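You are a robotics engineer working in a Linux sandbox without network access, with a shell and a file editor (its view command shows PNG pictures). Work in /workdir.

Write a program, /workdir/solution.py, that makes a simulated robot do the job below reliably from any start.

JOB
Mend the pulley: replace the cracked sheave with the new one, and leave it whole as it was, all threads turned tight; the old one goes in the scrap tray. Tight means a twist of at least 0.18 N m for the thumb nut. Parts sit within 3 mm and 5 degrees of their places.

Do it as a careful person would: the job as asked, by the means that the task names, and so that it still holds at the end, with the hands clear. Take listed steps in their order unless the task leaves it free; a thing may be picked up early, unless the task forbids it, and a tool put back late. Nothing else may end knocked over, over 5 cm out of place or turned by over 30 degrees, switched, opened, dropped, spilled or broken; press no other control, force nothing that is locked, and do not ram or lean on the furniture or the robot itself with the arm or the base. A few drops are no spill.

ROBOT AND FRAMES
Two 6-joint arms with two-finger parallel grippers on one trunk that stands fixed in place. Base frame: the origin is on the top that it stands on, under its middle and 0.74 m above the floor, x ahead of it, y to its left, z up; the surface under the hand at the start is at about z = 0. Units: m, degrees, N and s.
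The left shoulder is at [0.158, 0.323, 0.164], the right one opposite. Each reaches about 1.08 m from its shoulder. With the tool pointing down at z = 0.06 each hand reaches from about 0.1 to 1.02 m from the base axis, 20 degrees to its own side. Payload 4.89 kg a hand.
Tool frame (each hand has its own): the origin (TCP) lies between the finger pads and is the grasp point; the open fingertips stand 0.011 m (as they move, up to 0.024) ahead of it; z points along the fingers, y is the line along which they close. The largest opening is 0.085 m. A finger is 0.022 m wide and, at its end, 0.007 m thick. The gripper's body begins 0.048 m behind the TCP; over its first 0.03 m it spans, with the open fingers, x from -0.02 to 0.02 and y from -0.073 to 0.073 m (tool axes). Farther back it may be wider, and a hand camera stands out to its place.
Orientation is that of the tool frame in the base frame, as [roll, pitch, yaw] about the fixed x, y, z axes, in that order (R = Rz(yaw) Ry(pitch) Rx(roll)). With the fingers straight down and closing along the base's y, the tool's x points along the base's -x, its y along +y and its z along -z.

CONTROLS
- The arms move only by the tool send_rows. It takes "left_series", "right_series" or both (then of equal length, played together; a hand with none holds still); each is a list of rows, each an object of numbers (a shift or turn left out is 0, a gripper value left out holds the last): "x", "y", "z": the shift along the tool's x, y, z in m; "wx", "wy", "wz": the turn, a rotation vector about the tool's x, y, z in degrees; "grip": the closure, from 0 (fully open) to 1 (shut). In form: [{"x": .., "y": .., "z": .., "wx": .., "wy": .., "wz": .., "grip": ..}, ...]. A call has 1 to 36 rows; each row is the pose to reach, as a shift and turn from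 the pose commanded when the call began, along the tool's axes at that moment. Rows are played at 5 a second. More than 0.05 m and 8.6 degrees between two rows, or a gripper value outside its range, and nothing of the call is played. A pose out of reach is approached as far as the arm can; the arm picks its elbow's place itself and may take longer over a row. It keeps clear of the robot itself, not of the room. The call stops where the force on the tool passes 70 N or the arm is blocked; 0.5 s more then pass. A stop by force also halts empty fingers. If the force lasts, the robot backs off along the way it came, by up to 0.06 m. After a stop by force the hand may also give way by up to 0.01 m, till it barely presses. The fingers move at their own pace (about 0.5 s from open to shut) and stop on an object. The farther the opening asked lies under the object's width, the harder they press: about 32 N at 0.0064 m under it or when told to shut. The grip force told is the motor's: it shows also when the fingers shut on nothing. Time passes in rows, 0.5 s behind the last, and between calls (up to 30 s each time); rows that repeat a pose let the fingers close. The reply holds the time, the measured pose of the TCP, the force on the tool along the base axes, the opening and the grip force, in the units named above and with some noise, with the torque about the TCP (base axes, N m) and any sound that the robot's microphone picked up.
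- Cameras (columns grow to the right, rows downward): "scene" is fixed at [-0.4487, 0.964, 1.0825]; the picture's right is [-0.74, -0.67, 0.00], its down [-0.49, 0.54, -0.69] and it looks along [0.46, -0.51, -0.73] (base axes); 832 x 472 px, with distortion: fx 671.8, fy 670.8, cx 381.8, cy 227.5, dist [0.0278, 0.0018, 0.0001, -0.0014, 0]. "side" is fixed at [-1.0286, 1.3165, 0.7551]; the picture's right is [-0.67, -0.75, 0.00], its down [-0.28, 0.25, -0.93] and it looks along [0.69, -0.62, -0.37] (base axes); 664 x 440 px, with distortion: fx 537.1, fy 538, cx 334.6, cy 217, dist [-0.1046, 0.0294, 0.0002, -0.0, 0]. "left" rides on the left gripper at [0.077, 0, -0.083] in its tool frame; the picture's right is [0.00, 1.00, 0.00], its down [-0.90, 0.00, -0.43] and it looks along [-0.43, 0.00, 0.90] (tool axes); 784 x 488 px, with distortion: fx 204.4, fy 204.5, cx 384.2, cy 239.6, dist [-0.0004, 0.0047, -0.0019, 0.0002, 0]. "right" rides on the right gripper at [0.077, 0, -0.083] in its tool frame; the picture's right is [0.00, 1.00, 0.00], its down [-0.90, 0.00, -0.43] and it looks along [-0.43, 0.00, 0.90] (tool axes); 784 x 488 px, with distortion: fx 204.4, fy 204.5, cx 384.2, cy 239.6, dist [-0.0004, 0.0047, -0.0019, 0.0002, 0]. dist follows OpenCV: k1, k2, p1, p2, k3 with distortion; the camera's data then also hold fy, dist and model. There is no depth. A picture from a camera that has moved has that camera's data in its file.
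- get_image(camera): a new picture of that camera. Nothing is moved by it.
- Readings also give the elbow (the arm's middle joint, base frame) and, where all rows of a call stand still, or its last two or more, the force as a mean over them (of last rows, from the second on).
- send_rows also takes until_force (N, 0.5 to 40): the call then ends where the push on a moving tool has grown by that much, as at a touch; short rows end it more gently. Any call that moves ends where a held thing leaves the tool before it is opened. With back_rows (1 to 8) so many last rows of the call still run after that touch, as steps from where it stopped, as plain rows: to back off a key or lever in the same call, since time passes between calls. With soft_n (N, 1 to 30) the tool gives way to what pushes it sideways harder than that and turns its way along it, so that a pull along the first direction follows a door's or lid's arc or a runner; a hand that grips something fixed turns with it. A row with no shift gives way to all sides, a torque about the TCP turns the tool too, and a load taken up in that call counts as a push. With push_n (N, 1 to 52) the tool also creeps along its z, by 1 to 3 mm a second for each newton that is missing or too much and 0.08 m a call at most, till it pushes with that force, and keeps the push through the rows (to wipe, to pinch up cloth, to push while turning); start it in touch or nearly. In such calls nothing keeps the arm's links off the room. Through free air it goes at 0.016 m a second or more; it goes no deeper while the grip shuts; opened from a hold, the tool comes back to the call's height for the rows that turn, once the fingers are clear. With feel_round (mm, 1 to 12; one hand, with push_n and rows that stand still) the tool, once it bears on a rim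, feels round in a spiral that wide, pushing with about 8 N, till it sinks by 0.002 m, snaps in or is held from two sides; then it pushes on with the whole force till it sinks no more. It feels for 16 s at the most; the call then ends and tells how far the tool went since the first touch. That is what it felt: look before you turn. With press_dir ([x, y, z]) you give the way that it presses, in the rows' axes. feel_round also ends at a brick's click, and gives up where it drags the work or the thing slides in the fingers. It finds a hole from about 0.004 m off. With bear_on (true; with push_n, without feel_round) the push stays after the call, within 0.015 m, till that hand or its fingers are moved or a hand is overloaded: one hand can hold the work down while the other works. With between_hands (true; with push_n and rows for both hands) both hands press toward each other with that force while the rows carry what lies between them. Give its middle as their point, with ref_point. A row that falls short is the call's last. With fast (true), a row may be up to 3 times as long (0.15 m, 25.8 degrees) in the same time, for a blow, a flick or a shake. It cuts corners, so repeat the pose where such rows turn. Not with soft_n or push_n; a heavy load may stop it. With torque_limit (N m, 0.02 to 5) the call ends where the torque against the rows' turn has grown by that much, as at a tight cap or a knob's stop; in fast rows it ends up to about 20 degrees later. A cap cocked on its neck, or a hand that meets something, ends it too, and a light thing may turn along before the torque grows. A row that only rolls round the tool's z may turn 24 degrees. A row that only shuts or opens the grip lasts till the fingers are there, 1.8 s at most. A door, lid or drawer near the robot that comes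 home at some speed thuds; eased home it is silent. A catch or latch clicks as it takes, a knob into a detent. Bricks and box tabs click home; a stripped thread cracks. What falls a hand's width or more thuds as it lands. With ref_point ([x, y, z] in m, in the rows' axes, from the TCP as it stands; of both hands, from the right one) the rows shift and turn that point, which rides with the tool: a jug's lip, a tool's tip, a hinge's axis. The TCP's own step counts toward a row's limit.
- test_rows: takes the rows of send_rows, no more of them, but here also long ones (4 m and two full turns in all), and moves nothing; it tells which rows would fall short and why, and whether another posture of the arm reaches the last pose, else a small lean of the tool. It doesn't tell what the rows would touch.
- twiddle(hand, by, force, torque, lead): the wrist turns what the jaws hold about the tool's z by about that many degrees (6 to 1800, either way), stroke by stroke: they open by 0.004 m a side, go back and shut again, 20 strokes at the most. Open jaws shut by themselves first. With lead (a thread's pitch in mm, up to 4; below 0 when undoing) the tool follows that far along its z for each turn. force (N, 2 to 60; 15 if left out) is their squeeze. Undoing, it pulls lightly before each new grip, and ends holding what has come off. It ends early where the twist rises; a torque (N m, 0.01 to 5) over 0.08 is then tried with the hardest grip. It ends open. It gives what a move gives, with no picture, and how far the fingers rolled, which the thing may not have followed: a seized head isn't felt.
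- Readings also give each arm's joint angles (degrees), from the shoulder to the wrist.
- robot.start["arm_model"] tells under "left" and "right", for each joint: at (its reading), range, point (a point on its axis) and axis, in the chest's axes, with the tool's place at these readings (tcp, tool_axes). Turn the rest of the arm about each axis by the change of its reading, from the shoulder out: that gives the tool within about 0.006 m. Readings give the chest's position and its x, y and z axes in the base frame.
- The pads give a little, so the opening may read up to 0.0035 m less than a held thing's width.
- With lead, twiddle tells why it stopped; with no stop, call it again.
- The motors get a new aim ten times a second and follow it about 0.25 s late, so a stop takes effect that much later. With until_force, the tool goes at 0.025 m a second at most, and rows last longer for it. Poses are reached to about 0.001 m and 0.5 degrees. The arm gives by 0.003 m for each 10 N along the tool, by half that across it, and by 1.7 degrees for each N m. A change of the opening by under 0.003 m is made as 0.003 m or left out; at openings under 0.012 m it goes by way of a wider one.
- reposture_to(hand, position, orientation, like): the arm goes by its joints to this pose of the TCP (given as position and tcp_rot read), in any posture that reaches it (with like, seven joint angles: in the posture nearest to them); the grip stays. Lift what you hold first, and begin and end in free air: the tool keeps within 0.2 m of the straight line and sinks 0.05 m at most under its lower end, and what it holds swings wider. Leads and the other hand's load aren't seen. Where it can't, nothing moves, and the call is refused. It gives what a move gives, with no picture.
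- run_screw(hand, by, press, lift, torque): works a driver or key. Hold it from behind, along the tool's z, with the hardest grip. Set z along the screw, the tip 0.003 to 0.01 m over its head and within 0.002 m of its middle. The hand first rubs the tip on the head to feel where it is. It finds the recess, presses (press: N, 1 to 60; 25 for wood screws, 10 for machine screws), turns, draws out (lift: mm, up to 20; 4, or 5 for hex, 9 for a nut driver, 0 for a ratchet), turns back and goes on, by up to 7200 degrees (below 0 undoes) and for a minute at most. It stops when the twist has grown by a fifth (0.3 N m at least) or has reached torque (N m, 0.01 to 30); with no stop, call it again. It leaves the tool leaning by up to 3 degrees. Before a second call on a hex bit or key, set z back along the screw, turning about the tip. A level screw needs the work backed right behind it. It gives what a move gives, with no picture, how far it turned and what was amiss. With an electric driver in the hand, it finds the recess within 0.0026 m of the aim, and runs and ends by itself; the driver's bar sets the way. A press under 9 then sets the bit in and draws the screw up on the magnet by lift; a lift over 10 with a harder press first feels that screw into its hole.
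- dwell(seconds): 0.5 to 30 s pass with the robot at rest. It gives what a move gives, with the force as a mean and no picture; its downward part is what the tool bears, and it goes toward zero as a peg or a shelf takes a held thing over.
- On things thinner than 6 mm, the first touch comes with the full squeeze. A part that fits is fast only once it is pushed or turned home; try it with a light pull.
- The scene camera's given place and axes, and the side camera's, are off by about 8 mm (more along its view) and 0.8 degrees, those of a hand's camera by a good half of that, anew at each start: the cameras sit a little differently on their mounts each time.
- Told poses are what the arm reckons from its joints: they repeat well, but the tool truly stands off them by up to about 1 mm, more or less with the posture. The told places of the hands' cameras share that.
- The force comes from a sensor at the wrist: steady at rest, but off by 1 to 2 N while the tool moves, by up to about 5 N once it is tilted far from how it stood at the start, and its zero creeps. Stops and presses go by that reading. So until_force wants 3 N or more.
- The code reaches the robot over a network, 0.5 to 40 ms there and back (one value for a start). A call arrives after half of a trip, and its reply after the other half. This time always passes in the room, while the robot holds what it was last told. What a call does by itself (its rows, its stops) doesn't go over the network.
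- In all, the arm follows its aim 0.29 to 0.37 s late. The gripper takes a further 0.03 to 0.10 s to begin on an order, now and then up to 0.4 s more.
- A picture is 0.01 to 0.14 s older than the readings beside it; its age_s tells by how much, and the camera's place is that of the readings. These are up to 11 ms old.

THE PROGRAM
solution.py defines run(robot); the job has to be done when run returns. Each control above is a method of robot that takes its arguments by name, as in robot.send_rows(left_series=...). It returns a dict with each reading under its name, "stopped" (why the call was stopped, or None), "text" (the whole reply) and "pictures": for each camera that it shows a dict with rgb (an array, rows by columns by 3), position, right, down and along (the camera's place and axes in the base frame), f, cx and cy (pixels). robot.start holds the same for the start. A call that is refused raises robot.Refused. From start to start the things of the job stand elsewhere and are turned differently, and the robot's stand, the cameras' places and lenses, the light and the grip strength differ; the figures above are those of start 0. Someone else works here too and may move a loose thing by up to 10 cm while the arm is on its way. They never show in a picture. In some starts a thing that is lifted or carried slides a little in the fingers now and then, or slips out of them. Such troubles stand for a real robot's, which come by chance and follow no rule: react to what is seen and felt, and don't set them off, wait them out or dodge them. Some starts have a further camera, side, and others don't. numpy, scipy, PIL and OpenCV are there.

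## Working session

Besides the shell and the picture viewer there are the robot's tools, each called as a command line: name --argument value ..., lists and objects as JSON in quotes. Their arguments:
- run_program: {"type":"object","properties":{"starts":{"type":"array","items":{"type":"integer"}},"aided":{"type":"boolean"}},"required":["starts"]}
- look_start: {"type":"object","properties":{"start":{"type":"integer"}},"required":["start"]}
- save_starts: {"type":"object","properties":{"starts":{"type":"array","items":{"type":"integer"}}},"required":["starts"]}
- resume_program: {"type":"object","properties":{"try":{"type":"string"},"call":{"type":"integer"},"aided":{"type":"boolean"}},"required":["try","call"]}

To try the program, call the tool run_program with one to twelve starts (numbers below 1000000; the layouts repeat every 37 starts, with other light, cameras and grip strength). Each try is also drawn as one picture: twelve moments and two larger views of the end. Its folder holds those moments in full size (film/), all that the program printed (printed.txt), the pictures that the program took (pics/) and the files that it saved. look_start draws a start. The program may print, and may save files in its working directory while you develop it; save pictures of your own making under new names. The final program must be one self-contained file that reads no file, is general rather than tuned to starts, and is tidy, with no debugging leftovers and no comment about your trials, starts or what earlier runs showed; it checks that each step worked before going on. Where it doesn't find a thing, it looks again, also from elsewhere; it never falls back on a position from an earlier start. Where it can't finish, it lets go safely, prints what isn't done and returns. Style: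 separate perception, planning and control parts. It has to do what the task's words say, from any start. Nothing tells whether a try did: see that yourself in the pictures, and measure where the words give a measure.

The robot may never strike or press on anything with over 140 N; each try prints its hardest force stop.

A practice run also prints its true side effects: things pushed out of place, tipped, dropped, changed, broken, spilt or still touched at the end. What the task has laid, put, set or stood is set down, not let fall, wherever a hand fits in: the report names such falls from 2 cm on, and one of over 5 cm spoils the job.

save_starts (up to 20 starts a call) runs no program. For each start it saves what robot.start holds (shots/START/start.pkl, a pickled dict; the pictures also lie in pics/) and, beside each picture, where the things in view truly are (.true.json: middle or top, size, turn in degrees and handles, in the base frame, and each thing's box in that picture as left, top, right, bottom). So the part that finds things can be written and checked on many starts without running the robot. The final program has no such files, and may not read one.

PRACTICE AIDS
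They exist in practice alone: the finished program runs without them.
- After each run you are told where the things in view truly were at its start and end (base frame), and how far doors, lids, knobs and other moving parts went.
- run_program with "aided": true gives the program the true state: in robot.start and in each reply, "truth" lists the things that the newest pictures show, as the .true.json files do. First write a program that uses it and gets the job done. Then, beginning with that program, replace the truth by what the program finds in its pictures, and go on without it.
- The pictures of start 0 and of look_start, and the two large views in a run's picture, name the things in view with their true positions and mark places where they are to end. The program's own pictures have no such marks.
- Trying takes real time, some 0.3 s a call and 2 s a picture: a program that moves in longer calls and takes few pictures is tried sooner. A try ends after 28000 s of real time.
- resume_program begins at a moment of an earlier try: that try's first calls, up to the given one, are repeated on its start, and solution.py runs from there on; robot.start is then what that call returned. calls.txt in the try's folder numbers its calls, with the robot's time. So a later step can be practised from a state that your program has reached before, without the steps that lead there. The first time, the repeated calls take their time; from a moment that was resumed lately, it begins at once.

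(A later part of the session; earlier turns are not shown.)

```bash
cd /workdir; cat > /tmp/list.py <<'E'
import json,glob,pickle,os
import numpy as np
for i in range(40):
    d=f'shots/{i}'
    if not os.path.exists(d): continue
    s=pickle.load(open(d+'/start.pkl','rb'))
    th={}
    for f in glob.glob(d+'/pics/*.true.json'):
        for t in json.load(open(f))['things']:
            th[(t['name'],tuple(t.get('centre',t.get('top'))))]=t
    print('==',i,list(s['pictures']), 'L',s['left_position'],'R',s['right_position'], 'sh',s['arm_model']['left']['point'][0],s['arm_model']['right']['point'][0], s['chest position'], 'cam',s['pictures']['scene']['position'])
    for k,t in sorted(th.items()):
        if k[0] in('thumb nut',): continue
        print('   ',k[0],k[1],t['size'],t['yaw'])
E
python3 /tmp/list.py
```

```text
== 0 ['scene', 'right', 'left', 'side'] L [0.4504, 0.6243, 0.3432] R [0.3871, 0.0305, 0.326] sh [0.06, 0.42, 0.0] [0.06, -0.42, 0.0] [-0.0001, -0.0001, 0.164] cam [-0.4487  0.964   1.0825]
    leaflet (0.396, 0.212, 0.133) [0.42, 0.193, 0.265] -89.0
    middle plate (0.132, 0.142, 0.039) [0.128, 0.056, 0.024] -55.0
    outer cheek (0.132, 0.142, 0.055) [0.128, 0.056, 0.009] -55.0
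    pulley shell (0.12, 0.159, 0.037) [0.169, 0.056, 0.069] -55.0
    scrap (0.117, -0.14, 0.004) [0.124, 0.104] -90.0
    sheave (-0.051, 0.469, 0.007) [0.052, 0.052, 0.014] 10.0
== 1 ['scene', 'right', 'left', 'side'] L [0.4461, 0.4286, 0.2826] R [0.4712, -0.0577, 0.2935] sh [0.06, 0.42, 0.0] [0.06, -0.42, 0.0] [-0.0001, 0.0001, 0.164] cam [-0.2262 -0.4284  0.7909]
    leaflet (0.386, 0.199, 0.133) [0.42, 0.193, 0.265] -93.0
    middle plate (0.12, 0.081, 0.039) [0.128, 0.056, 0.024] -94.0
    outer cheek (0.12, 0.081, 0.055) [0.128, 0.056, 0.009] -94.0
    pulley shell (0.121, 0.102, 0.037) [0.169, 0.056, 0.069] -94.0
    sheave (-0.072, 0.277, 0.007) [0.052, 0.052, 0.014] 116.0
== 2 ['scene', 'right', 'left', 'side'] L [0.4887, 0.2757, 0.3166] R [0.548, -0.1202, 0.3528] sh [0.06, 0.42, 0.0] [0.06, -0.42, 0.0] [0.0001, 0.0001, 0.164] cam [0.4865 1.0153 0.7568]
    cracked sheave (0.253, 0.09, 0.019) [0.052, 0.052, 0.014] -108.0
    leaflet (0.534, 0.131, 0.133) [0.42, 0.193, 0.265] -91.0
    middle plate (0.253, 0.09, 0.039) [0.128, 0.056, 0.024] -108.0
    outer cheek (0.253, 0.09, 0.055) [0.128, 0.056, 0.009] -108.0
    pulley shell (0.259, 0.11, 0.037) [0.169, 0.056, 0.069] -108.0
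    scrap (0.267, -0.14, 0.004) [0.124, 0.104] -90.0
    scrap tray (0.267, -0.14, 0.015) [0.13, 0.11, 0.03] -90.0
    sheave (0.079, 0.196, 0.007) [0.052, 0.052, 0.014] 67.0
== 3 ['scene', 'right', 'left', 'side'] L [0.5796, 0.464, 0.3093] R [0.4743, 0.018, 0.2619] sh [0.06, 0.42, 0.0] [0.06, -0.42, 0.0] [0.0002, 0.0001, 0.1641] cam [0.1215 0.9619 0.4449]
    cracked sheave (0.309, 0.165, 0.019) [0.052, 0.052, 0.014] -130.0
    leaflet (0.541, 0.036, 0.133) [0.42, 0.193, 0.265] -95.0
    middle plate (0.309, 0.165, 0.039) [0.128, 0.056, 0.024] -130.0
    outer cheek (0.309, 0.165, 0.055) [0.128, 0.056, 0.009] -130.0
    pulley shell (0.323, 0.181, 0.037) [0.169, 0.056, 0.069] -130.0
    scrap (0.317, -0.14, 0.004) [0.124, 0.104] -90.0
    scrap tray (0.317, -0.14, 0.015) [0.13, 0.11, 0.03] -90.0
    sheave (0.248, 0.43, 0.007) [0.052, 0.052, 0.014] -39.0
    sheave (0.309, 0.165, 0.043) [0.052, 0.052, 0.014] -130.0
== 4 ['scene', 'right', 'left', 'side'] L [0.4998, 0.3633, 0.3328] R [0.5566, -0.0715, 0.2829] sh [0.06, 0.42, 0.0] [0.06, -0.42, 0.0] [0.0002, 0.0, 0.1639] cam [-0.0111  0.9352  0.9723]
    cracked sheave (0.316, 0.15, 0.019) [0.052, 0.052, 0.014] -98.0
    leaflet (0.577, 0.201, 0.133) [0.42, 0.193, 0.265] -90.0
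    middle plate (0.316, 0.15, 0.039) [0.128, 0.056, 0.024] -98.0
    outer cheek (0.316, 0.15, 0.055) [0.128, 0.056, 0.009] -98.0
    pulley shell (0.319, 0.17, 0.037) [0.169, 0.056, 0.069] -98.0
    scrap (0.317, -0.14, 0.004) [0.124, 0.104] -90.0
    scrap tray (0.317, -0.14, 0.015) [0.13, 0.11, 0.03] -90.0
    sheave (0.225, 0.416, 0.007) [0.052, 0.052, 0.014] -162.0
    sheave (0.316, 0.15, 0.043) [0.052, 0.052, 0.014] -98.0
== 5 ['scene', 'right', 'left', 'side'] L [0.4133, 0.4471, 0.2565] R [0.4726, 0.0439, 0.2832] sh [0.06, 0.42, 0.0] [0.06, -0.42, 0.0] [0.0001, -0.0, 0.164] cam [0.608  0.9006 0.446 ]
    cracked sheave (0.329, 0.208, 0.019) [0.052, 0.052, 0.014] -52.0
    leaflet (0.552, 0.222, 0.133) [0.42, 0.193, 0.265] -85.0
    middle plate (0.329, 0.208, 0.039) [0.128, 0.056, 0.024] -52.0
    outer cheek (0.329, 0.208, 0.055) [0.128, 0.056, 0.009] -52.0
    pulley shell (0.317, 0.225, 0.037) [0.169, 0.056, 0.069] -52.0
    scrap (0.317, -0.14, 0.004) [0.124, 0.104] -90.0
    scrap tray (0.317, -0.14, 0.015) [0.13, 0.11, 0.03] -90.0
    sheave (0.2, 0.487, 0.007) [0.052, 0.052, 0.014] 159.0
    sheave (0.329, 0.208, 0.043) [0.052, 0.052, 0.014] -52.0
== 6 ['scene', 'right', 'left', 'side'] L [0.481, 0.5159, 0.3184] R [0.5608, -0.0254, 0.3323] sh [0.06, 0.42, 0.0] [0.06, -0.42, 0.0] [0.0001, -0.0002, 0.1639] cam [-0.1002  0.0141  0.8297]
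    cracked sheave (0.238, 0.129, 0.019) [0.052, 0.052, 0.014] -72.0
    leaflet (0.452, 0.018, 0.133) [0.42, 0.193, 0.265] -102.0
    middle plate (0.238, 0.129, 0.039) [0.128, 0.056, 0.024] -72.0
    outer cheek (0.238, 0.129, 0.055) [0.128, 0.056, 0.009] -72.0
    pulley shell (0.232, 0.148, 0.037) [0.169, 0.056, 0.069] -72.0
    scrap (0.217, -0.14, 0.004) [0.124, 0.104] -90.0
    sheave (0.218, 0.52, 0.007) [0.052, 0.052, 0.014] 130.0
    sheave (0.238, 0.129, 0.043) [0.052, 0.052, 0.014] -72.0
== 7 ['scene', 'right', 'left', 'side'] L [0.4993, 0.2544, 0.2903] R [0.5506, -0.1077, 0.2763] sh [0.06, 0.42, 0.0] [0.06, -0.42, 0.0] [0.0001, 0.0, 0.1641] cam [0.1659 0.9338 0.3489]
    cracked sheave (0.289, 0.075, 0.019) [0.052, 0.052, 0.014] -121.0
    leaflet (0.604, 0.228, 0.133) [0.42, 0.193, 0.265] -91.0
    middle plate (0.289, 0.075, 0.039) [0.128, 0.056, 0.024] -121.0
    outer cheek (0.289, 0.075, 0.055) [0.128, 0.056, 0.009] -121.0
    pulley shell (0.3, 0.093, 0.037) [0.169, 0.056, 0.069] -121.0
    scrap (0.317, -0.14, 0.004) [0.124, 0.104] -90.0
    scrap tray (0.317, -0.14, 0.015) [0.13, 0.11, 0.03] -90.0
    sheave (0.261, 0.428, 0.007) [0.052, 0.052, 0.014] -118.0
    sheave (0.289, 0.075, 0.043) [0.052, 0.052, 0.014] -121.0
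== 8 ['scene', 'right', 'left', 'side'] L [0.6381, 0.4135, 0.3402] R [0.5582, -0.0565, 0.3188] sh [0.06, 0.42, 0.0] [0.06, -0.42, 0.0] [0.0002, -0.0001, 0.164] cam [-0.0082  0.7996  0.6768]
    cracked sheave (0.274, 0.102, 0.019) [0.052, 0.052, 0.014] -118.0
    leaflet (0.568, 0.134, 0.133) [0.42, 0.193, 0.265] -86.0
    middle plate (0.274, 0.102, 0.039) [0.128, 0.056, 0.024] -118.0
    outer cheek (0.274, 0.102, 0.055) [0.128, 0.056, 0.009] -118.0
    pulley shell (0.283, 0.121, 0.037) [0.169, 0.056, 0.069] -118.0
    scrap (0.317, -0.14, 0.004) [0.124, 0.104] -90.0
    scrap tray (0.317, -0.14, 0.015) [0.13, 0.11, 0.03] -90.0
    sheave (0.274, 0.102, 0.043) [0.052, 0.052, 0.014] -118.0
    sheave (0.346, 0.439, 0.007) [0.052, 0.052, 0.014] 109.0
== 9 ['scene', 'right', 'left', 'side'] L [0.4864, 0.4237, 0.3496] R [0.5595, -0.0427, 0.3241] sh [0.06, 0.42, 0.0] [0.06, -0.42, 0.0] [0.0001, 0.0001, 0.1639] cam [0.0392 0.7315 0.6806]
    cracked sheave (0.296, 0.159, 0.019) [0.052, 0.052, 0.014] -79.0
    leaflet (0.573, 0.238, 0.133) [0.42, 0.193, 0.265] -99.0
    middle plate (0.296, 0.159, 0.039) [0.128, 0.056, 0.024] -79.0
    outer cheek (0.296, 0.159, 0.055) [0.128, 0.056, 0.009] -79.0
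    pulley shell (0.292, 0.18, 0.037) [0.169, 0.056, 0.069] -79.0
    scrap (0.317, -0.14, 0.004) [0.124, 0.104] -90.0
    scrap tray (0.317, -0.14, 0.015) [0.13, 0.11, 0.03] -90.0
    sheave (0.296, 0.159, 0.043) [0.052, 0.052, 0.014] -79.0
    sheave (0.384, 0.408, 0.007) [0.052, 0.052, 0.014] 136.0
== 10 ['scene', 'right', 'left', 'side'] L [0.535, 0.4652, 0.3308] R [0.5555, -0.0782, 0.3554] sh [0.06, 0.42, 0.0] [0.06, -0.42, 0.0] [-0.0001, 0.0001, 0.1639] cam [ 0.0403 -0.2988  0.8977]
    cracked sheave (0.299, 0.118, 0.019) [0.052, 0.052, 0.014] -74.0
    leaflet (0.57, 0.08, 0.133) [0.42, 0.193, 0.265] -93.0
    middle plate (0.299, 0.118, 0.039) [0.128, 0.056, 0.024] -74.0
    outer cheek (0.299, 0.118, 0.055) [0.128, 0.056, 0.009] -74.0
    pulley shell (0.293, 0.138, 0.037) [0.169, 0.056, 0.069] -74.0
    scrap (0.317, -0.14, 0.004) [0.124, 0.104] -90.0
    scrap tray (0.317, -0.14, 0.015) [0.13, 0.11, 0.03] -90.0
    sheave (0.299, 0.118, 0.043) [0.052, 0.052, 0.014] -74.0
    sheave (0.337, 0.423, 0.007) [0.052, 0.052, 0.014] 122.0
== 11 ['scene', 'right', 'left', 'side'] L [0.5489, 0.3268, 0.3063] R [0.5549, -0.0842, 0.3432] sh [0.06, 0.42, 0.0] [0.06, -0.42, 0.0] [0.0001, 0.0001, 0.164] cam [-0.1394  1.187   0.427 ]
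    cracked sheave (0.339, 0.112, 0.019) [0.052, 0.052, 0.014] -107.0
    leaflet (0.552, 0.255, 0.133) [0.42, 0.193, 0.265] -84.0
    middle plate (0.339, 0.112, 0.039) [0.128, 0.056, 0.024] -107.0
    outer cheek (0.339, 0.112, 0.055) [0.128, 0.056, 0.009] -107.0
    pulley shell (0.345, 0.132, 0.037) [0.169, 0.056, 0.069] -107.0
    scrap (0.317, -0.14, 0.004) [0.124, 0.104] -90.0
    scrap tray (0.317, -0.14, 0.015) [0.13, 0.11, 0.03] -90.0
    sheave (0.314, 0.42, 0.007) [0.052, 0.052, 0.014] -74.0
    sheave (0.339, 0.112, 0.043) [0.052, 0.052, 0.014] -107.0
== 12 ['scene', 'right', 'left', 'side'] L [0.4701, 0.3051, 0.258] R [0.544, -0.1368, 0.2926] sh [0.06, 0.42, 0.0] [0.06, -0.42, 0.0] [0.0001, -0.0002, 0.164] cam [-0.0188  0.0582  0.9548]
    cracked sheave (0.203, 0.064, 0.019) [0.052, 0.052, 0.014] -66.0
    leaflet (0.45, 0.121, 0.133) [0.42, 0.193, 0.265] -90.0
    middle plate (0.203, 0.064, 0.039) [0.128, 0.056, 0.024] -66.0
    outer cheek (0.203, 0.064, 0.055) [0.128, 0.056, 0.009] -66.0
    pulley shell (0.194, 0.083, 0.037) [0.169, 0.056, 0.069] -66.0
    scrap (0.217, -0.19, 0.004) [0.124, 0.104] -90.0
    scrap tray (0.217, -0.19, 0.015) [0.13, 0.11, 0.03] -90.0
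    sheave (0.085, 0.276, 0.007) [0.052, 0.052, 0.014] 1.0
    sheave (0.203, 0.064, 0.043) [0.052, 0.052, 0.014] -66.0
== 13 ['scene', 'right', 'left', 'side'] L [0.4217, 0.4981, 0.2874] R [0.3844, 0.0542, 0.2957] sh [0.06, 0.42, 0.0] [0.06, -0.42, 0.0] [-0.0, -0.0, 0.1641] cam [-0.0804  0.0486  1.0017]
    cracked sheave (0.173, 0.133, 0.019) [0.052, 0.052, 0.014] -93.0
    leaflet (0.452, 0.19, 0.133) [0.42, 0.193, 0.265] -93.0
    middle plate (0.173, 0.133, 0.039) [0.128, 0.056, 0.024] -93.0
    outer cheek (0.173, 0.133, 0.055) [0.128, 0.056, 0.009] -93.0
    pulley shell (0.175, 0.153, 0.037) [0.169, 0.056, 0.069] -93.0
    scrap (0.167, -0.14, 0.004) [0.124, 0.104] -90.0
    scrap tray (0.167, -0.14, 0.015) [0.13, 0.11, 0.03] -90.0
    sheave (0.16, 0.522, 0.007) [0.052, 0.052, 0.014] -55.0
    sheave (0.173, 0.133, 0.043) [0.052, 0.052, 0.014] -93.0
== 14 ['scene', 'right', 'left', 'side'] L [0.5655, 0.2366, 0.2606] R [0.4907, -0.2718, 0.2825] sh [0.06, 0.42, 0.0] [0.06, -0.42, 0.0] [0.0002, -0.0001, 0.1639] cam [ 0.025  -0.3987  0.8445]
    cracked sheave (0.256, 0.015, 0.019) [0.052, 0.052, 0.014] -106.0
    leaflet (0.501, 0.111, 0.133) [0.42, 0.193, 0.265] -84.0
    middle plate (0.256, 0.015, 0.039) [0.128, 0.056, 0.024] -106.0
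    outer cheek (0.256, 0.015, 0.055) [0.128, 0.056, 0.009] -106.0
    pulley shell (0.262, 0.035, 0.037) [0.169, 0.056, 0.069] -106.0
    scrap (0.267, -0.19, 0.004) [0.124, 0.104] -90.0
    scrap tray (0.267, -0.19, 0.015) [0.13, 0.11, 0.03] -90.0
    sheave (0.252, 0.344, 0.007) [0.052, 0.052, 0.014] 164.0
    sheave (0.256, 0.015, 0.043) [0.052, 0.052, 0.014] -106.0
== 15 ['scene', 'right', 'left', 'side'] L [0.4823, 0.5183, 0.2968] R [0.3887, 0.0048, 0.2576] sh [0.06, 0.42, 0.0] [0.06, -0.42, 0.0] [0.0001, 0.0001, 0.1641] cam [-0.1033  0.016   0.8279]
    cracked sheave (0.197, 0.227, 0.019) [0.052, 0.052, 0.014] -34.0
    leaflet (0.437, 0.205, 0.133) [0.42, 0.193, 0.265] -98.0
    middle plate (0.197, 0.227, 0.039) [0.128, 0.056, 0.024] -34.0
    outer cheek (0.197, 0.227, 0.055) [0.128, 0.056, 0.009] -34.0
    pulley shell (0.18, 0.239, 0.037) [0.169, 0.056, 0.069] -34.0
    scrap (0.167, -0.14, 0.004) [0.124, 0.104] -90.0
    scrap tray (0.167, -0.14, 0.015) [0.13, 0.11, 0.03] -90.0
    sheave (0.028, 0.231, 0.007) [0.052, 0.052, 0.014] -7.0
    sheave (0.197, 0.227, 0.043) [0.052, 0.052, 0.014] -34.0
== 16 ['scene', 'right', 'left', 'side'] L [0.5212, 0.3772, 0.3223] R [0.5569, -0.0709, 0.2717] sh [0.06, 0.42, 0.0] [0.06, -0.42, 0.0] [-0.0001, -0.0001, 0.1641] cam [-0.1586  1.1194  0.5379]
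    cracked sheave (0.315, 0.122, 0.019) [0.052, 0.052, 0.014] -122.0
    leaflet (0.558, 0.124, 0.133) [0.42, 0.193, 0.265] -92.0
    middle plate (0.315, 0.122, 0.039) [0.128, 0.056, 0.024] -122.0
    outer cheek (0.315, 0.122, 0.055) [0.128, 0.056, 0.009] -122.0
    pulley shell (0.327, 0.14, 0.037) [0.169, 0.056, 0.069] -122.0
    scrap (0.317, -0.14, 0.004) [0.124, 0.104] -90.0
    scrap tray (0.317, -0.14, 0.015) [0.13, 0.11, 0.03] -90.0
    sheave (0.176, 0.366, 0.007) [0.052, 0.052, 0.014] 149.0
    sheave (0.315, 0.122, 0.043) [0.052, 0.052, 0.014] -122.0
== 17 ['scene', 'right', 'left', 'side'] L [0.4694, 0.4258, 0.2781] R [0.4746, 0.0205, 0.2623] sh [0.06, 0.42, 0.0] [0.06, -0.42, 0.0] [-0.0001, 0.0001, 0.164] cam [0.0034 1.392  1.089 ]
    cracked sheave (0.286, 0.164, 0.019) [0.052, 0.052, 0.014] -54.0
    leaflet (0.546, 0.041, 0.133) [0.42, 0.193, 0.265] -94.0
    middle plate (0.286, 0.164, 0.039) [0.128, 0.056, 0.024] -54.0
    outer cheek (0.286, 0.164, 0.055) [0.128, 0.056, 0.009] -54.0
    pulley shell (0.274, 0.181, 0.037) [0.169, 0.056, 0.069] -54.0
    scrap (0.267, -0.19, 0.004) [0.124, 0.104] -90.0
    scrap tray (0.267, -0.19, 0.015) [0.13, 0.11, 0.03] -90.0
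    sheave (0.183, 0.394, 0.007) [0.052, 0.052, 0.014] 132.0
    sheave (0.286, 0.164, 0.043) [0.052, 0.052, 0.014] -54.0
== 18 ['scene', 'right', 'left', 'side'] L [0.5444, 0.2948, 0.3194] R [0.5464, -0.1262, 0.284] sh [0.06, 0.42, 0.0] [0.06, -0.42, 0.0] [0.0, 0.0002, 0.1639] cam [0.3555 0.7805 0.5953]
    leaflet (0.485, 0.2, 0.133) [0.42, 0.193, 0.265] -81.0
    middle plate (0.204, 0.07, 0.039) [0.128, 0.056, 0.024] -103.0
    outer cheek (0.204, 0.07, 0.055) [0.128, 0.056, 0.009] -103.0
    pulley shell (0.209, 0.09, 0.037) [0.169, 0.056, 0.069] -103.0
    scrap (0.217, -0.19, 0.004) [0.124, 0.104] -90.0
    scrap tray (0.217, -0.19, 0.015) [0.13, 0.11, 0.03] -90.0
    sheave (0.035, 0.242, 0.007) [0.052, 0.052, 0.014] 132.0
== 19 ['scene', 'right', 'left', 'side'] L [0.4565, 0.3917, 0.2499] R [0.5532, -0.0923, 0.3166] sh [0.06, 0.42, 0.0] [0.06, -0.42, 0.0] [-0.0001, -0.0001, 0.164] cam [0.3904 1.1853 0.4925]
    cracked sheave (0.285, 0.144, 0.019) [0.052, 0.052, 0.014] -41.0
    leaflet (0.561, 0.032, 0.133) [0.42, 0.193, 0.265] -90.0
    middle plate (0.285, 0.144, 0.039) [0.128, 0.056, 0.024] -41.0
    outer cheek (0.285, 0.144, 0.055) [0.128, 0.056, 0.009] -41.0
    pulley shell (0.269, 0.157, 0.037) [0.169, 0.056, 0.069] -41.0
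    scrap (0.267, -0.19, 0.004) [0.124, 0.104] -90.0
    scrap tray (0.267, -0.19, 0.015) [0.13, 0.11, 0.03] -90.0
    sheave (0.258, 0.352, 0.007) [0.052, 0.052, 0.014] 118.0
    sheave (0.285, 0.144, 0.043) [0.052, 0.052, 0.014] -41.0
== 20 ['scene', 'right', 'left', 'side'] L [0.6292, 0.3023, 0.3377] R [0.4669, -0.0844, 0.344] sh [0.06, 0.42, 0.0] [0.06, -0.42, 0.0] [-0.0001, 0.0, 0.1641] cam [0.1842 1.2818 0.556 ]
    cracked sheave (0.3, 0.079, 0.019) [0.052, 0.052, 0.014] -132.0
    leaflet (0.609, 0.274, 0.133) [0.42, 0.193, 0.265] -91.0
    middle plate (0.3, 0.079, 0.039) [0.128, 0.056, 0.024] -132.0
    outer cheek (0.3, 0.079, 0.055) [0.128, 0.056, 0.009] -132.0
    pulley shell (0.314, 0.094, 0.037) [0.169, 0.056, 0.069] -132.0
    scrap (0.317, -0.14, 0.004) [0.124, 0.104] -90.0
    scrap tray (0.317, -0.14, 0.015) [0.13, 0.11, 0.03] -90.0
    sheave (0.3, 0.079, 0.043) [0.052, 0.052, 0.014] -132.0
    sheave (0.376, 0.48, 0.007) [0.052, 0.052, 0.014] 66.0
== 21 ['scene', 'right', 'left', 'side'] L [0.5199, 0.2106, 0.3408] R [0.5316, -0.1802, 0.3066] sh [0.06, 0.42, 0.0] [0.06, -0.42, 0.0] [0.0, 0.0002, 0.164] cam [-0.088   0.0063  0.8388]
    leaflet (0.418, 0.105, 0.133) [0.42, 0.193, 0.265] -95.0
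    middle plate (0.165, 0.053, 0.039) [0.128, 0.056, 0.024] -102.0
    outer cheek (0.165, 0.053, 0.055) [0.128, 0.056, 0.009] -102.0
    pulley shell (0.169, 0.073, 0.037) [0.169, 0.056, 0.069] -102.0
    scrap (0.167, -0.19, 0.004) [0.124, 0.104] -90.0
    sheave (0.265, 0.395, 0.007) [0.052, 0.052, 0.014] -10.0
== 22 ['scene', 'right', 'left', 'side'] L [0.4392, 0.1799, 0.3033] R [0.384, -0.2822, 0.2719] sh [0.06, 0.42, 0.0] [0.06, -0.42, 0.0] [-0.0001, 0.0002, 0.1641] cam [-0.1052  0.0074  0.8255]
    leaflet (0.378, 0.106, 0.133) [0.42, 0.193, 0.265] -87.0
    middle plate (0.114, 0.023, 0.039) [0.128, 0.056, 0.024] -103.0
    outer cheek (0.114, 0.023, 0.055) [0.128, 0.056, 0.009] -103.0
    pulley shell (0.119, 0.043, 0.037) [0.169, 0.056, 0.069] -103.0
    scrap (0.117, -0.19, 0.004) [0.124, 0.104] -90.0
    scrap tray (0.117, -0.19, 0.015) [0.13, 0.11, 0.03] -90.0
    sheave (0.195, 0.359, 0.007) [0.052, 0.052, 0.014] 158.0
== 23 ['scene', 'right', 'left', 'side'] L [0.5131, 0.4657, 0.2486] R [0.3872, 0.0334, 0.3189] sh [0.06, 0.42, 0.0] [0.06, -0.42, 0.0] [0.0002, 0.0, 0.1641] cam [-0.3046 -0.4132  0.5288]
    cracked sheave (0.282, 0.168, 0.019) [0.052, 0.052, 0.014] -54.0
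    leaflet (0.542, 0.157, 0.133) [0.42, 0.193, 0.265] -93.0
    middle plate (0.282, 0.168, 0.039) [0.128, 0.056, 0.024] -54.0
    outer cheek (0.282, 0.168, 0.055) [0.128, 0.056, 0.009] -54.0
    pulley shell (0.27, 0.185, 0.037) [0.169, 0.056, 0.069] -54.0
    scrap (0.267, -0.14, 0.004) [0.124, 0.104] -90.0
    scrap tray (0.267, -0.14, 0.015) [0.13, 0.11, 0.03] -90.0
    sheave (0.282, 0.168, 0.043) [0.052, 0.052, 0.014] -54.0
    sheave (0.314, 0.408, 0.007) [0.052, 0.052, 0.014] -138.0
== 24 ['scene', 'right', 'left', 'side'] L [0.5812, 0.333, 0.3084] R [0.5404, -0.1498, 0.3544] sh [0.06, 0.42, 0.0] [0.06, -0.42, 0.0] [0.0, 0.0001, 0.1641] cam [-0.0975  0.0208  0.8331]
    cracked sheave (0.288, 0.057, 0.019) [0.052, 0.052, 0.014] -106.0
    leaflet (0.51, 0.227, 0.133) [0.42, 0.193, 0.265] -95.0
    middle plate (0.288, 0.057, 0.039) [0.128, 0.056, 0.024] -106.0
    outer cheek (0.288, 0.057, 0.055) [0.128, 0.056, 0.009] -106.0
    pulley shell (0.294, 0.077, 0.037) [0.169, 0.056, 0.069] -106.0
    scrap (0.267, -0.14, 0.004) [0.124, 0.104] -90.0
    scrap tray (0.267, -0.14, 0.015) [0.13, 0.11, 0.03] -90.0
    sheave (0.265, 0.406, 0.007) [0.052, 0.052, 0.014] 104.0
    sheave (0.288, 0.057, 0.043) [0.052, 0.052, 0.014] -106.0
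== 25 ['scene', 'right', 'left', 'side'] L [0.4637, 0.3752, 0.3442] R [0.5528, -0.095, 0.2475] sh [0.06, 0.42, 0.0] [0.06, -0.42, 0.0] [-0.0, -0.0, 0.164] cam [-0.0699 -0.2829  0.8539]
    leaflet (0.537, 0.078, 0.133) [0.42, 0.193, 0.265] -82.0
    middle plate (0.294, 0.1, 0.039) [0.128, 0.056, 0.024] -86.0
    outer cheek (0.294, 0.1, 0.055) [0.128, 0.056, 0.009] -86.0
    pulley shell (0.292, 0.121, 0.037) [0.169, 0.056, 0.069] -86.0
    scrap (0.267, -0.14, 0.004) [0.124, 0.104] -90.0
    scrap tray (0.267, -0.14, 0.015) [0.13, 0.11, 0.03] -90.0
    sheave (0.251, 0.505, 0.007) [0.052, 0.052, 0.014] 97.0
== 26 ['scene', 'right', 'left', 'side'] L [0.4094, 0.5016, 0.3321] R [0.3864, 0.0352, 0.3192] sh [0.06, 0.42, 0.0] [0.06, -0.42, 0.0] [0.0001, -0.0001, 0.164] cam [0.1741 0.9024 0.6122]
    cracked sheave (0.272, 0.17, 0.019) [0.052, 0.052, 0.014] -128.0
    leaflet (0.525, 0.008, 0.133) [0.42, 0.193, 0.265] -95.0
    middle plate (0.272, 0.17, 0.039) [0.128, 0.056, 0.024] -128.0
    outer cheek (0.272, 0.17, 0.055) [0.128, 0.056, 0.009] -128.0
    pulley shell (0.285, 0.187, 0.037) [0.169, 0.056, 0.069] -128.0
    scrap (0.267, -0.19, 0.004) [0.124, 0.104] -90.0
    scrap tray (0.267, -0.19, 0.015) [0.13, 0.11, 0.03] -90.0
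    sheave (0.272, 0.17, 0.043) [0.052, 0.052, 0.014] -128.0
    sheave (0.307, 0.365, 0.007) [0.052, 0.052, 0.014] -159.0
== 27 ['scene', 'right', 'left', 'side'] L [0.4895, 0.2746, 0.2849] R [0.5425, -0.1433, 0.3023] sh [0.06, 0.42, 0.0] [0.06, -0.42, 0.0] [-0.0, 0.0, 0.164] cam [0.0967 0.7357 0.7377]
    cracked sheave (0.235, 0.056, 0.019) [0.052, 0.052, 0.014] -106.0
    leaflet (0.494, 0.109, 0.133) [0.42, 0.193, 0.265] -86.0
    middle plate (0.235, 0.056, 0.039) [0.128, 0.056, 0.024] -106.0
    outer cheek (0.235, 0.056, 0.055) [0.128, 0.056, 0.009] -106.0
    pulley shell (0.241, 0.076, 0.037) [0.169, 0.056, 0.069] -106.0
    scrap (0.217, -0.24, 0.004) [0.124, 0.104] -90.0
    scrap tray (0.217, -0.24, 0.015) [0.13, 0.11, 0.03] -90.0
    sheave (0.202, 0.399, 0.007) [0.052, 0.052, 0.014] 39.0
    sheave (0.235, 0.056, 0.043) [0.052, 0.052, 0.014] -106.0
== 28 ['scene', 'right', 'left', 'side'] L [0.5314, 0.1807, 0.3562] R [0.541, -0.2709, 0.2794] sh [0.06, 0.42, 0.0] [0.06, -0.42, 0.0] [0.0, -0.0, 0.164] cam [0.5152 0.8459 0.3834]
    cracked sheave (0.224, 0.038, 0.019) [0.052, 0.052, 0.014] -62.0
    leaflet (0.466, 0.013, 0.133) [0.42, 0.193, 0.265] -97.0
    middle plate (0.224, 0.038, 0.039) [0.128, 0.056, 0.024] -62.0
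    outer cheek (0.224, 0.038, 0.055) [0.128, 0.056, 0.009] -62.0
    pulley shell (0.214, 0.057, 0.037) [0.169, 0.056, 0.069] -62.0
    scrap (0.217, -0.24, 0.004) [0.124, 0.104] -90.0
    scrap tray (0.217, -0.24, 0.015) [0.13, 0.11, 0.03] -90.0
    sheave (0.009, 0.302, 0.007) [0.052, 0.052, 0.014] 82.0
    sheave (0.224, 0.038, 0.043) [0.052, 0.052, 0.014] -62.0
== 29 ['scene', 'right', 'left', 'side'] L [0.5818, 0.445, 0.2752] R [0.55, -0.1125, 0.3444] sh [0.06, 0.42, 0.0] [0.06, -0.42, 0.0] [-0.0001, 0.0001, 0.164] cam [0.0837 1.1276 0.8951]
    leaflet (0.486, 0.17, 0.133) [0.42, 0.193, 0.265] -93.0
    middle plate (0.233, 0.098, 0.039) [0.128, 0.056, 0.024] -105.0
    outer cheek (0.233, 0.098, 0.055) [0.128, 0.056, 0.009] -105.0
    pulley shell (0.238, 0.118, 0.037) [0.169, 0.056, 0.069] -105.0
    scrap (0.217, -0.14, 0.004) [0.124, 0.104] -90.0
    sheave (0.251, 0.437, 0.007) [0.052, 0.052, 0.014] 105.0
== 30 ['scene', 'right', 'left', 'side'] L [0.444, 0.6165, 0.2509] R [0.3875, 0.0282, 0.3166] sh [0.06, 0.42, 0.0] [0.06, -0.42, 0.0] [0.0001, 0.0001, 0.164] cam [-0.7055  1.1487  0.4022]
    cracked sheave (0.148, 0.15, 0.019) [0.052, 0.052, 0.014] -77.0
    leaflet (0.384, 0.123, 0.133) [0.42, 0.193, 0.265] -87.0
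    middle plate (0.148, 0.15, 0.039) [0.128, 0.056, 0.024] -77.0
    outer cheek (0.148, 0.15, 0.055) [0.128, 0.056, 0.009] -77.0
    pulley shell (0.143, 0.17, 0.037) [0.169, 0.056, 0.069] -77.0
    scrap (0.117, -0.14, 0.004) [0.124, 0.104] -90.0
    scrap tray (0.117, -0.14, 0.015) [0.13, 0.11, 0.03] -90.0
    sheave (-0.076, 0.44, 0.007) [0.052, 0.052, 0.014] 96.0
    sheave (0.148, 0.15, 0.043) [0.052, 0.052, 0.014] -77.0
== 31 ['scene', 'right', 'left', 'side'] L [0.5478, 0.3763, 0.3062] R [0.6233, -0.2107, 0.2574] sh [0.06, 0.42, 0.0] [0.06, -0.42, 0.0] [0.0002, -0.0002, 0.164] cam [ 0.065  -0.03    0.9895]
    cracked sheave (0.314, 0.066, 0.019) [0.052, 0.052, 0.014] -82.0
    leaflet (0.586, 0.125, 0.133) [0.42, 0.193, 0.265] -95.0
    middle plate (0.314, 0.066, 0.039) [0.128, 0.056, 0.024] -82.0
    outer cheek (0.314, 0.066, 0.055) [0.128, 0.056, 0.009] -82.0
    pulley shell (0.311, 0.087, 0.037) [0.169, 0.056, 0.069] -82.0
    scrap (0.317, -0.14, 0.004) [0.124, 0.104] -90.0
    scrap tray (0.317, -0.14, 0.015) [0.13, 0.11, 0.03] -90.0
    sheave (0.288, 0.367, 0.007) [0.052, 0.052, 0.014] -109.0
    sheave (0.314, 0.066, 0.043) [0.052, 0.052, 0.014] -82.0
== 32 ['scene', 'right', 'left', 'side'] L [0.4788, 0.429, 0.2764] R [0.4735, 0.0313, 0.2851] sh [0.06, 0.42, 0.0] [0.06, -0.42, 0.0] [-0.0001, -0.0, 0.1638] cam [ 0.1281 -0.3423  0.8555]
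    cracked sheave (0.34, 0.179, 0.019) [0.052, 0.052, 0.014] -47.0
    leaflet (0.56, 0.167, 0.133) [0.42, 0.193, 0.265] -85.0
    middle plate (0.34, 0.179, 0.039) [0.128, 0.056, 0.024] -47.0
    outer cheek (0.34, 0.179, 0.055) [0.128, 0.056, 0.009] -47.0
    pulley shell (0.325, 0.194, 0.037) [0.169, 0.056, 0.069] -47.0
    scrap (0.317, -0.14, 0.004) [0.124, 0.104] -90.0
    scrap tray (0.317, -0.14, 0.015) [0.13, 0.11, 0.03] -90.0
    sheave (0.204, 0.45, 0.007) [0.052, 0.052, 0.014] 15.0
    sheave (0.34, 0.179, 0.043) [0.052, 0.052, 0.014] -47.0
== 33 ['scene', 'right', 'left', 'side'] L [0.4915, 0.5116, 0.3163] R [0.5576, -0.0689, 0.2521] sh [0.06, 0.42, 0.0] [0.06, -0.42, 0.0] [0.0, 0.0001, 0.164] cam [-0.0384  0.8118  0.6097]
    cracked sheave (0.326, 0.163, 0.019) [0.052, 0.052, 0.014] -86.0
    leaflet (0.56, 0.155, 0.133) [0.42, 0.193, 0.265] -96.0
    middle plate (0.326, 0.163, 0.039) [0.128, 0.056, 0.024] -86.0
    outer cheek (0.326, 0.163, 0.055) [0.128, 0.056, 0.009] -86.0
    pulley shell (0.324, 0.184, 0.037) [0.169, 0.056, 0.069] -86.0
    scrap (0.317, -0.14, 0.004) [0.124, 0.104] -90.0
    scrap tray (0.317, -0.14, 0.015) [0.13, 0.11, 0.03] -90.0
    sheave (0.306, 0.429, 0.007) [0.052, 0.052, 0.014] -17.0
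    sheave (0.326, 0.163, 0.043) [0.052, 0.052, 0.014] -86.0
== 34 ['scene', 'right', 'left', 'side'] L [0.5247, 0.3431, 0.3456] R [0.5551, -0.0837, 0.2837] sh [0.06, 0.42, 0.0] [0.06, -0.42, 0.0] [0.0002, 0.0, 0.1638] cam [-0.0726  0.7901  0.4057]
    cracked sheave (0.345, 0.106, 0.019) [0.052, 0.052, 0.014] -108.0
    leaflet (0.566, -0.002, 0.133) [0.42, 0.193, 0.265] -84.0
    middle plate (0.345, 0.106, 0.039) [0.128, 0.056, 0.024] -108.0
    outer cheek (0.345, 0.106, 0.055) [0.128, 0.056, 0.009] -108.0
    pulley shell (0.351, 0.126, 0.037) [0.169, 0.056, 0.069] -108.0
    scrap (0.317, -0.24, 0.004) [0.124, 0.104] -90.0
    scrap tray (0.317, -0.24, 0.015) [0.13, 0.11, 0.03] -90.0
    sheave (0.322, 0.392, 0.007) [0.052, 0.052, 0.014] 175.0
    sheave (0.345, 0.106, 0.043) [0.052, 0.052, 0.014] -108.0
== 35 ['scene', 'right', 'left', 'side'] L [0.5516, 0.3509, 0.2466] R [0.5559, -0.0725, 0.3069] sh [0.06, 0.42, 0.0] [0.06, -0.42, 0.0] [-0.0, 0.0001, 0.164] cam [-0.1035 -0.0195  0.8284]
    cracked sheave (0.299, 0.114, 0.019) [0.052, 0.052, 0.014] -112.0
    leaflet (0.578, 0.043, 0.133) [0.42, 0.193, 0.265] -88.0
    middle plate (0.299, 0.114, 0.039) [0.128, 0.056, 0.024] -112.0
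    outer cheek (0.299, 0.114, 0.055) [0.128, 0.056, 0.009] -112.0
    pulley shell (0.307, 0.133, 0.037) [0.169, 0.056, 0.069] -112.0
    scrap (0.317, -0.14, 0.004) [0.124, 0.104] -90.0
    scrap tray (0.317, -0.14, 0.015) [0.13, 0.11, 0.03] -90.0
    sheave (0.156, 0.302, 0.007) [0.052, 0.052, 0.014] 71.0
    sheave (0.299, 0.114, 0.043) [0.052, 0.052, 0.014] -112.0
== 36 ['scene', 'right', 'left', 'side'] L [0.4107, 0.5084, 0.2817] R [0.474, 0.0263, 0.2678] sh [0.06, 0.42, 0.0] [0.06, -0.42, 0.0] [-0.0, 0.0, 0.164] cam [ 0.1981 -0.2062  1.0068]
    leaflet (0.4, 0.19, 0.133) [0.42, 0.193, 0.265] -94.0
    middle plate (0.188, 0.134, 0.039) [0.128, 0.056, 0.024] -110.0
    outer cheek (0.188, 0.134, 0.055) [0.128, 0.056, 0.009] -110.0
    pulley shell (0.195, 0.154, 0.037) [0.169, 0.056, 0.069] -110.0
    scrap (0.167, -0.19, 0.004) [0.124, 0.104] -90.0
    sheave (0.225, 0.417, 0.007) [0.052, 0.052, 0.014] 86.0
== 37 ['scene', 'right', 'left', 'side'] L [0.4456, 0.5675, 0.3368] R [0.3827, 0.0663, 0.2722] sh [0.06, 0.42, 0.0] [0.06, -0.42, 0.0] [0.0, 0.0, 0.1641] cam [-0.2431 -0.2199  0.9404]
    cracked sheave (0.132, 0.142, 0.019) [0.052, 0.052, 0.014] -55.0
    leaflet (0.396, 0.212, 0.133) [0.42, 0.193, 0.265] -89.0
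    middle plate (0.132, 0.142, 0.039) [0.128, 0.056, 0.024] -55.0
    outer cheek (0.132, 0.142, 0.055) [0.128, 0.056, 0.009] -55.0
    pulley shell (0.12, 0.159, 0.037) [0.169, 0.056, 0.069] -55.0
    scrap (0.117, -0.14, 0.004) [0.124, 0.104] -90.0
    scrap tray (0.117, -0.14, 0.015) [0.13, 0.11, 0.03] -90.0
    sheave (-0.051, 0.469, 0.007) [0.052, 0.052, 0.014] 10.0
    sheave (0.132, 0.142, 0.043) [0.052, 0.052, 0.014] -55.0
== 38 ['scene', 'right', 'left', 'side'] L [0.4224, 0.368, 0.2946] R [0.4725, -0.0502, 0.3007] sh [0.06, 0.42, 0.0] [0.06, -0.42, 0.0] [-0.0, 0.0001, 0.164] cam [-0.1803 -0.3259  0.8643]
    leaflet (0.386, 0.199, 0.133) [0.42, 0.193, 0.265] -93.0
    middle plate (0.12, 0.081, 0.039) [0.128, 0.056, 0.024] -94.0
    outer cheek (0.12, 0.081, 0.055) [0.128, 0.056, 0.009] -94.0
    pulley shell (0.121, 0.102, 0.037) [0.169, 0.056, 0.069] -94.0
    scrap (0.117, -0.19, 0.004) [0.124, 0.104] -90.0
    sheave (-0.072, 0.277, 0.007) [0.052, 0.052, 0.014] 116.0
== 39 ['scene', 'right', 'left', 'side'] L [0.6013, 0.4341, 0.355] R [0.5389, -0.1546, 0.2567] sh [0.06, 0.42, 0.0] [0.06, -0.42, 0.0] [-0.0002, -0.0001, 0.1641] cam [-0.1021 -0.3039  0.8914]
    leaflet (0.534, 0.131, 0.133) [0.42, 0.193, 0.265] -91.0
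    middle plate (0.253, 0.09, 0.039) [0.128, 0.056, 0.024] -108.0
    outer cheek (0.253, 0.09, 0.055) [0.128, 0.056, 0.009] -108.0
    pulley shell (0.259, 0.11, 0.037) [0.169, 0.056, 0.069] -108.0
    scrap (0.267, -0.14, 0.004) [0.124, 0.104] -90.0
    scrap tray (0.267, -0.14, 0.015) [0.13, 0.11, 0.03] -90.0
    sheave (0.079, 0.196, 0.007) [0.052, 0.052, 0.014] 67.0
```

```bash
cd /workdir; mkdir -p /tmp/v; cat > /tmp/mont.py <<'E'
import sys,cv2,numpy as np
def mont(files,out,cols=3,w=620,h=None,labels=None):
    ims=[]
    for i,f in enumerate(files):
        im=cv2.imread(f) if isinstance(f,str) else f
        s=w/im.shape[1]
        im=cv2.resize(im,None,fx=s,fy=s,interpolation=cv2.INTER_AREA if s<1 else cv2.INTER_CUBIC)
        lab=labels[i] if labels else (f if isinstance(f,str) else str(i))
        cv2.putText(im,lab[-30:],(3,14),0,0.5,(0,255,255),1)
        ims.append(im)
    H=max(i.shape[0] for i in ims)
    rows=(len(ims)+cols-1)//cols
    M=np.zeros((rows*H,cols*w,3),np.uint8)
    for k,im in enumerate(ims):
        M[k//cols*H:k//cols*H+im.shape[0],k%cols*w:k%cols*w+min(w,im.shape[1])]=im[:,:w]
    cv2.imwrite(out,M)
if __name__=='__main__':
    mont(sys.argv[4:],sys.argv[1],int(sys.argv[2]),int(sys.argv[3]))
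E
python3 /tmp/mont.py /tmp/v/a.png 3 640 $(for i in 1 2 3 4 5 6 7 8 9; do echo shots/$i/pics/000_scene.png; done)
python3 /tmp/mont.py /tmp/v/b.png 3 640 $(for i in 10 11 12 13 14 15 16 17 18; do echo shots/$i/pics/000_scene.png; done)
python3 /tmp/mont.py /tmp/v/c.png 3 640 $(for i in 3 4 5 6 7 8 9 10 11; do echo shots/$i/pics/000_right.png; done)
```

```text
(no output)
```

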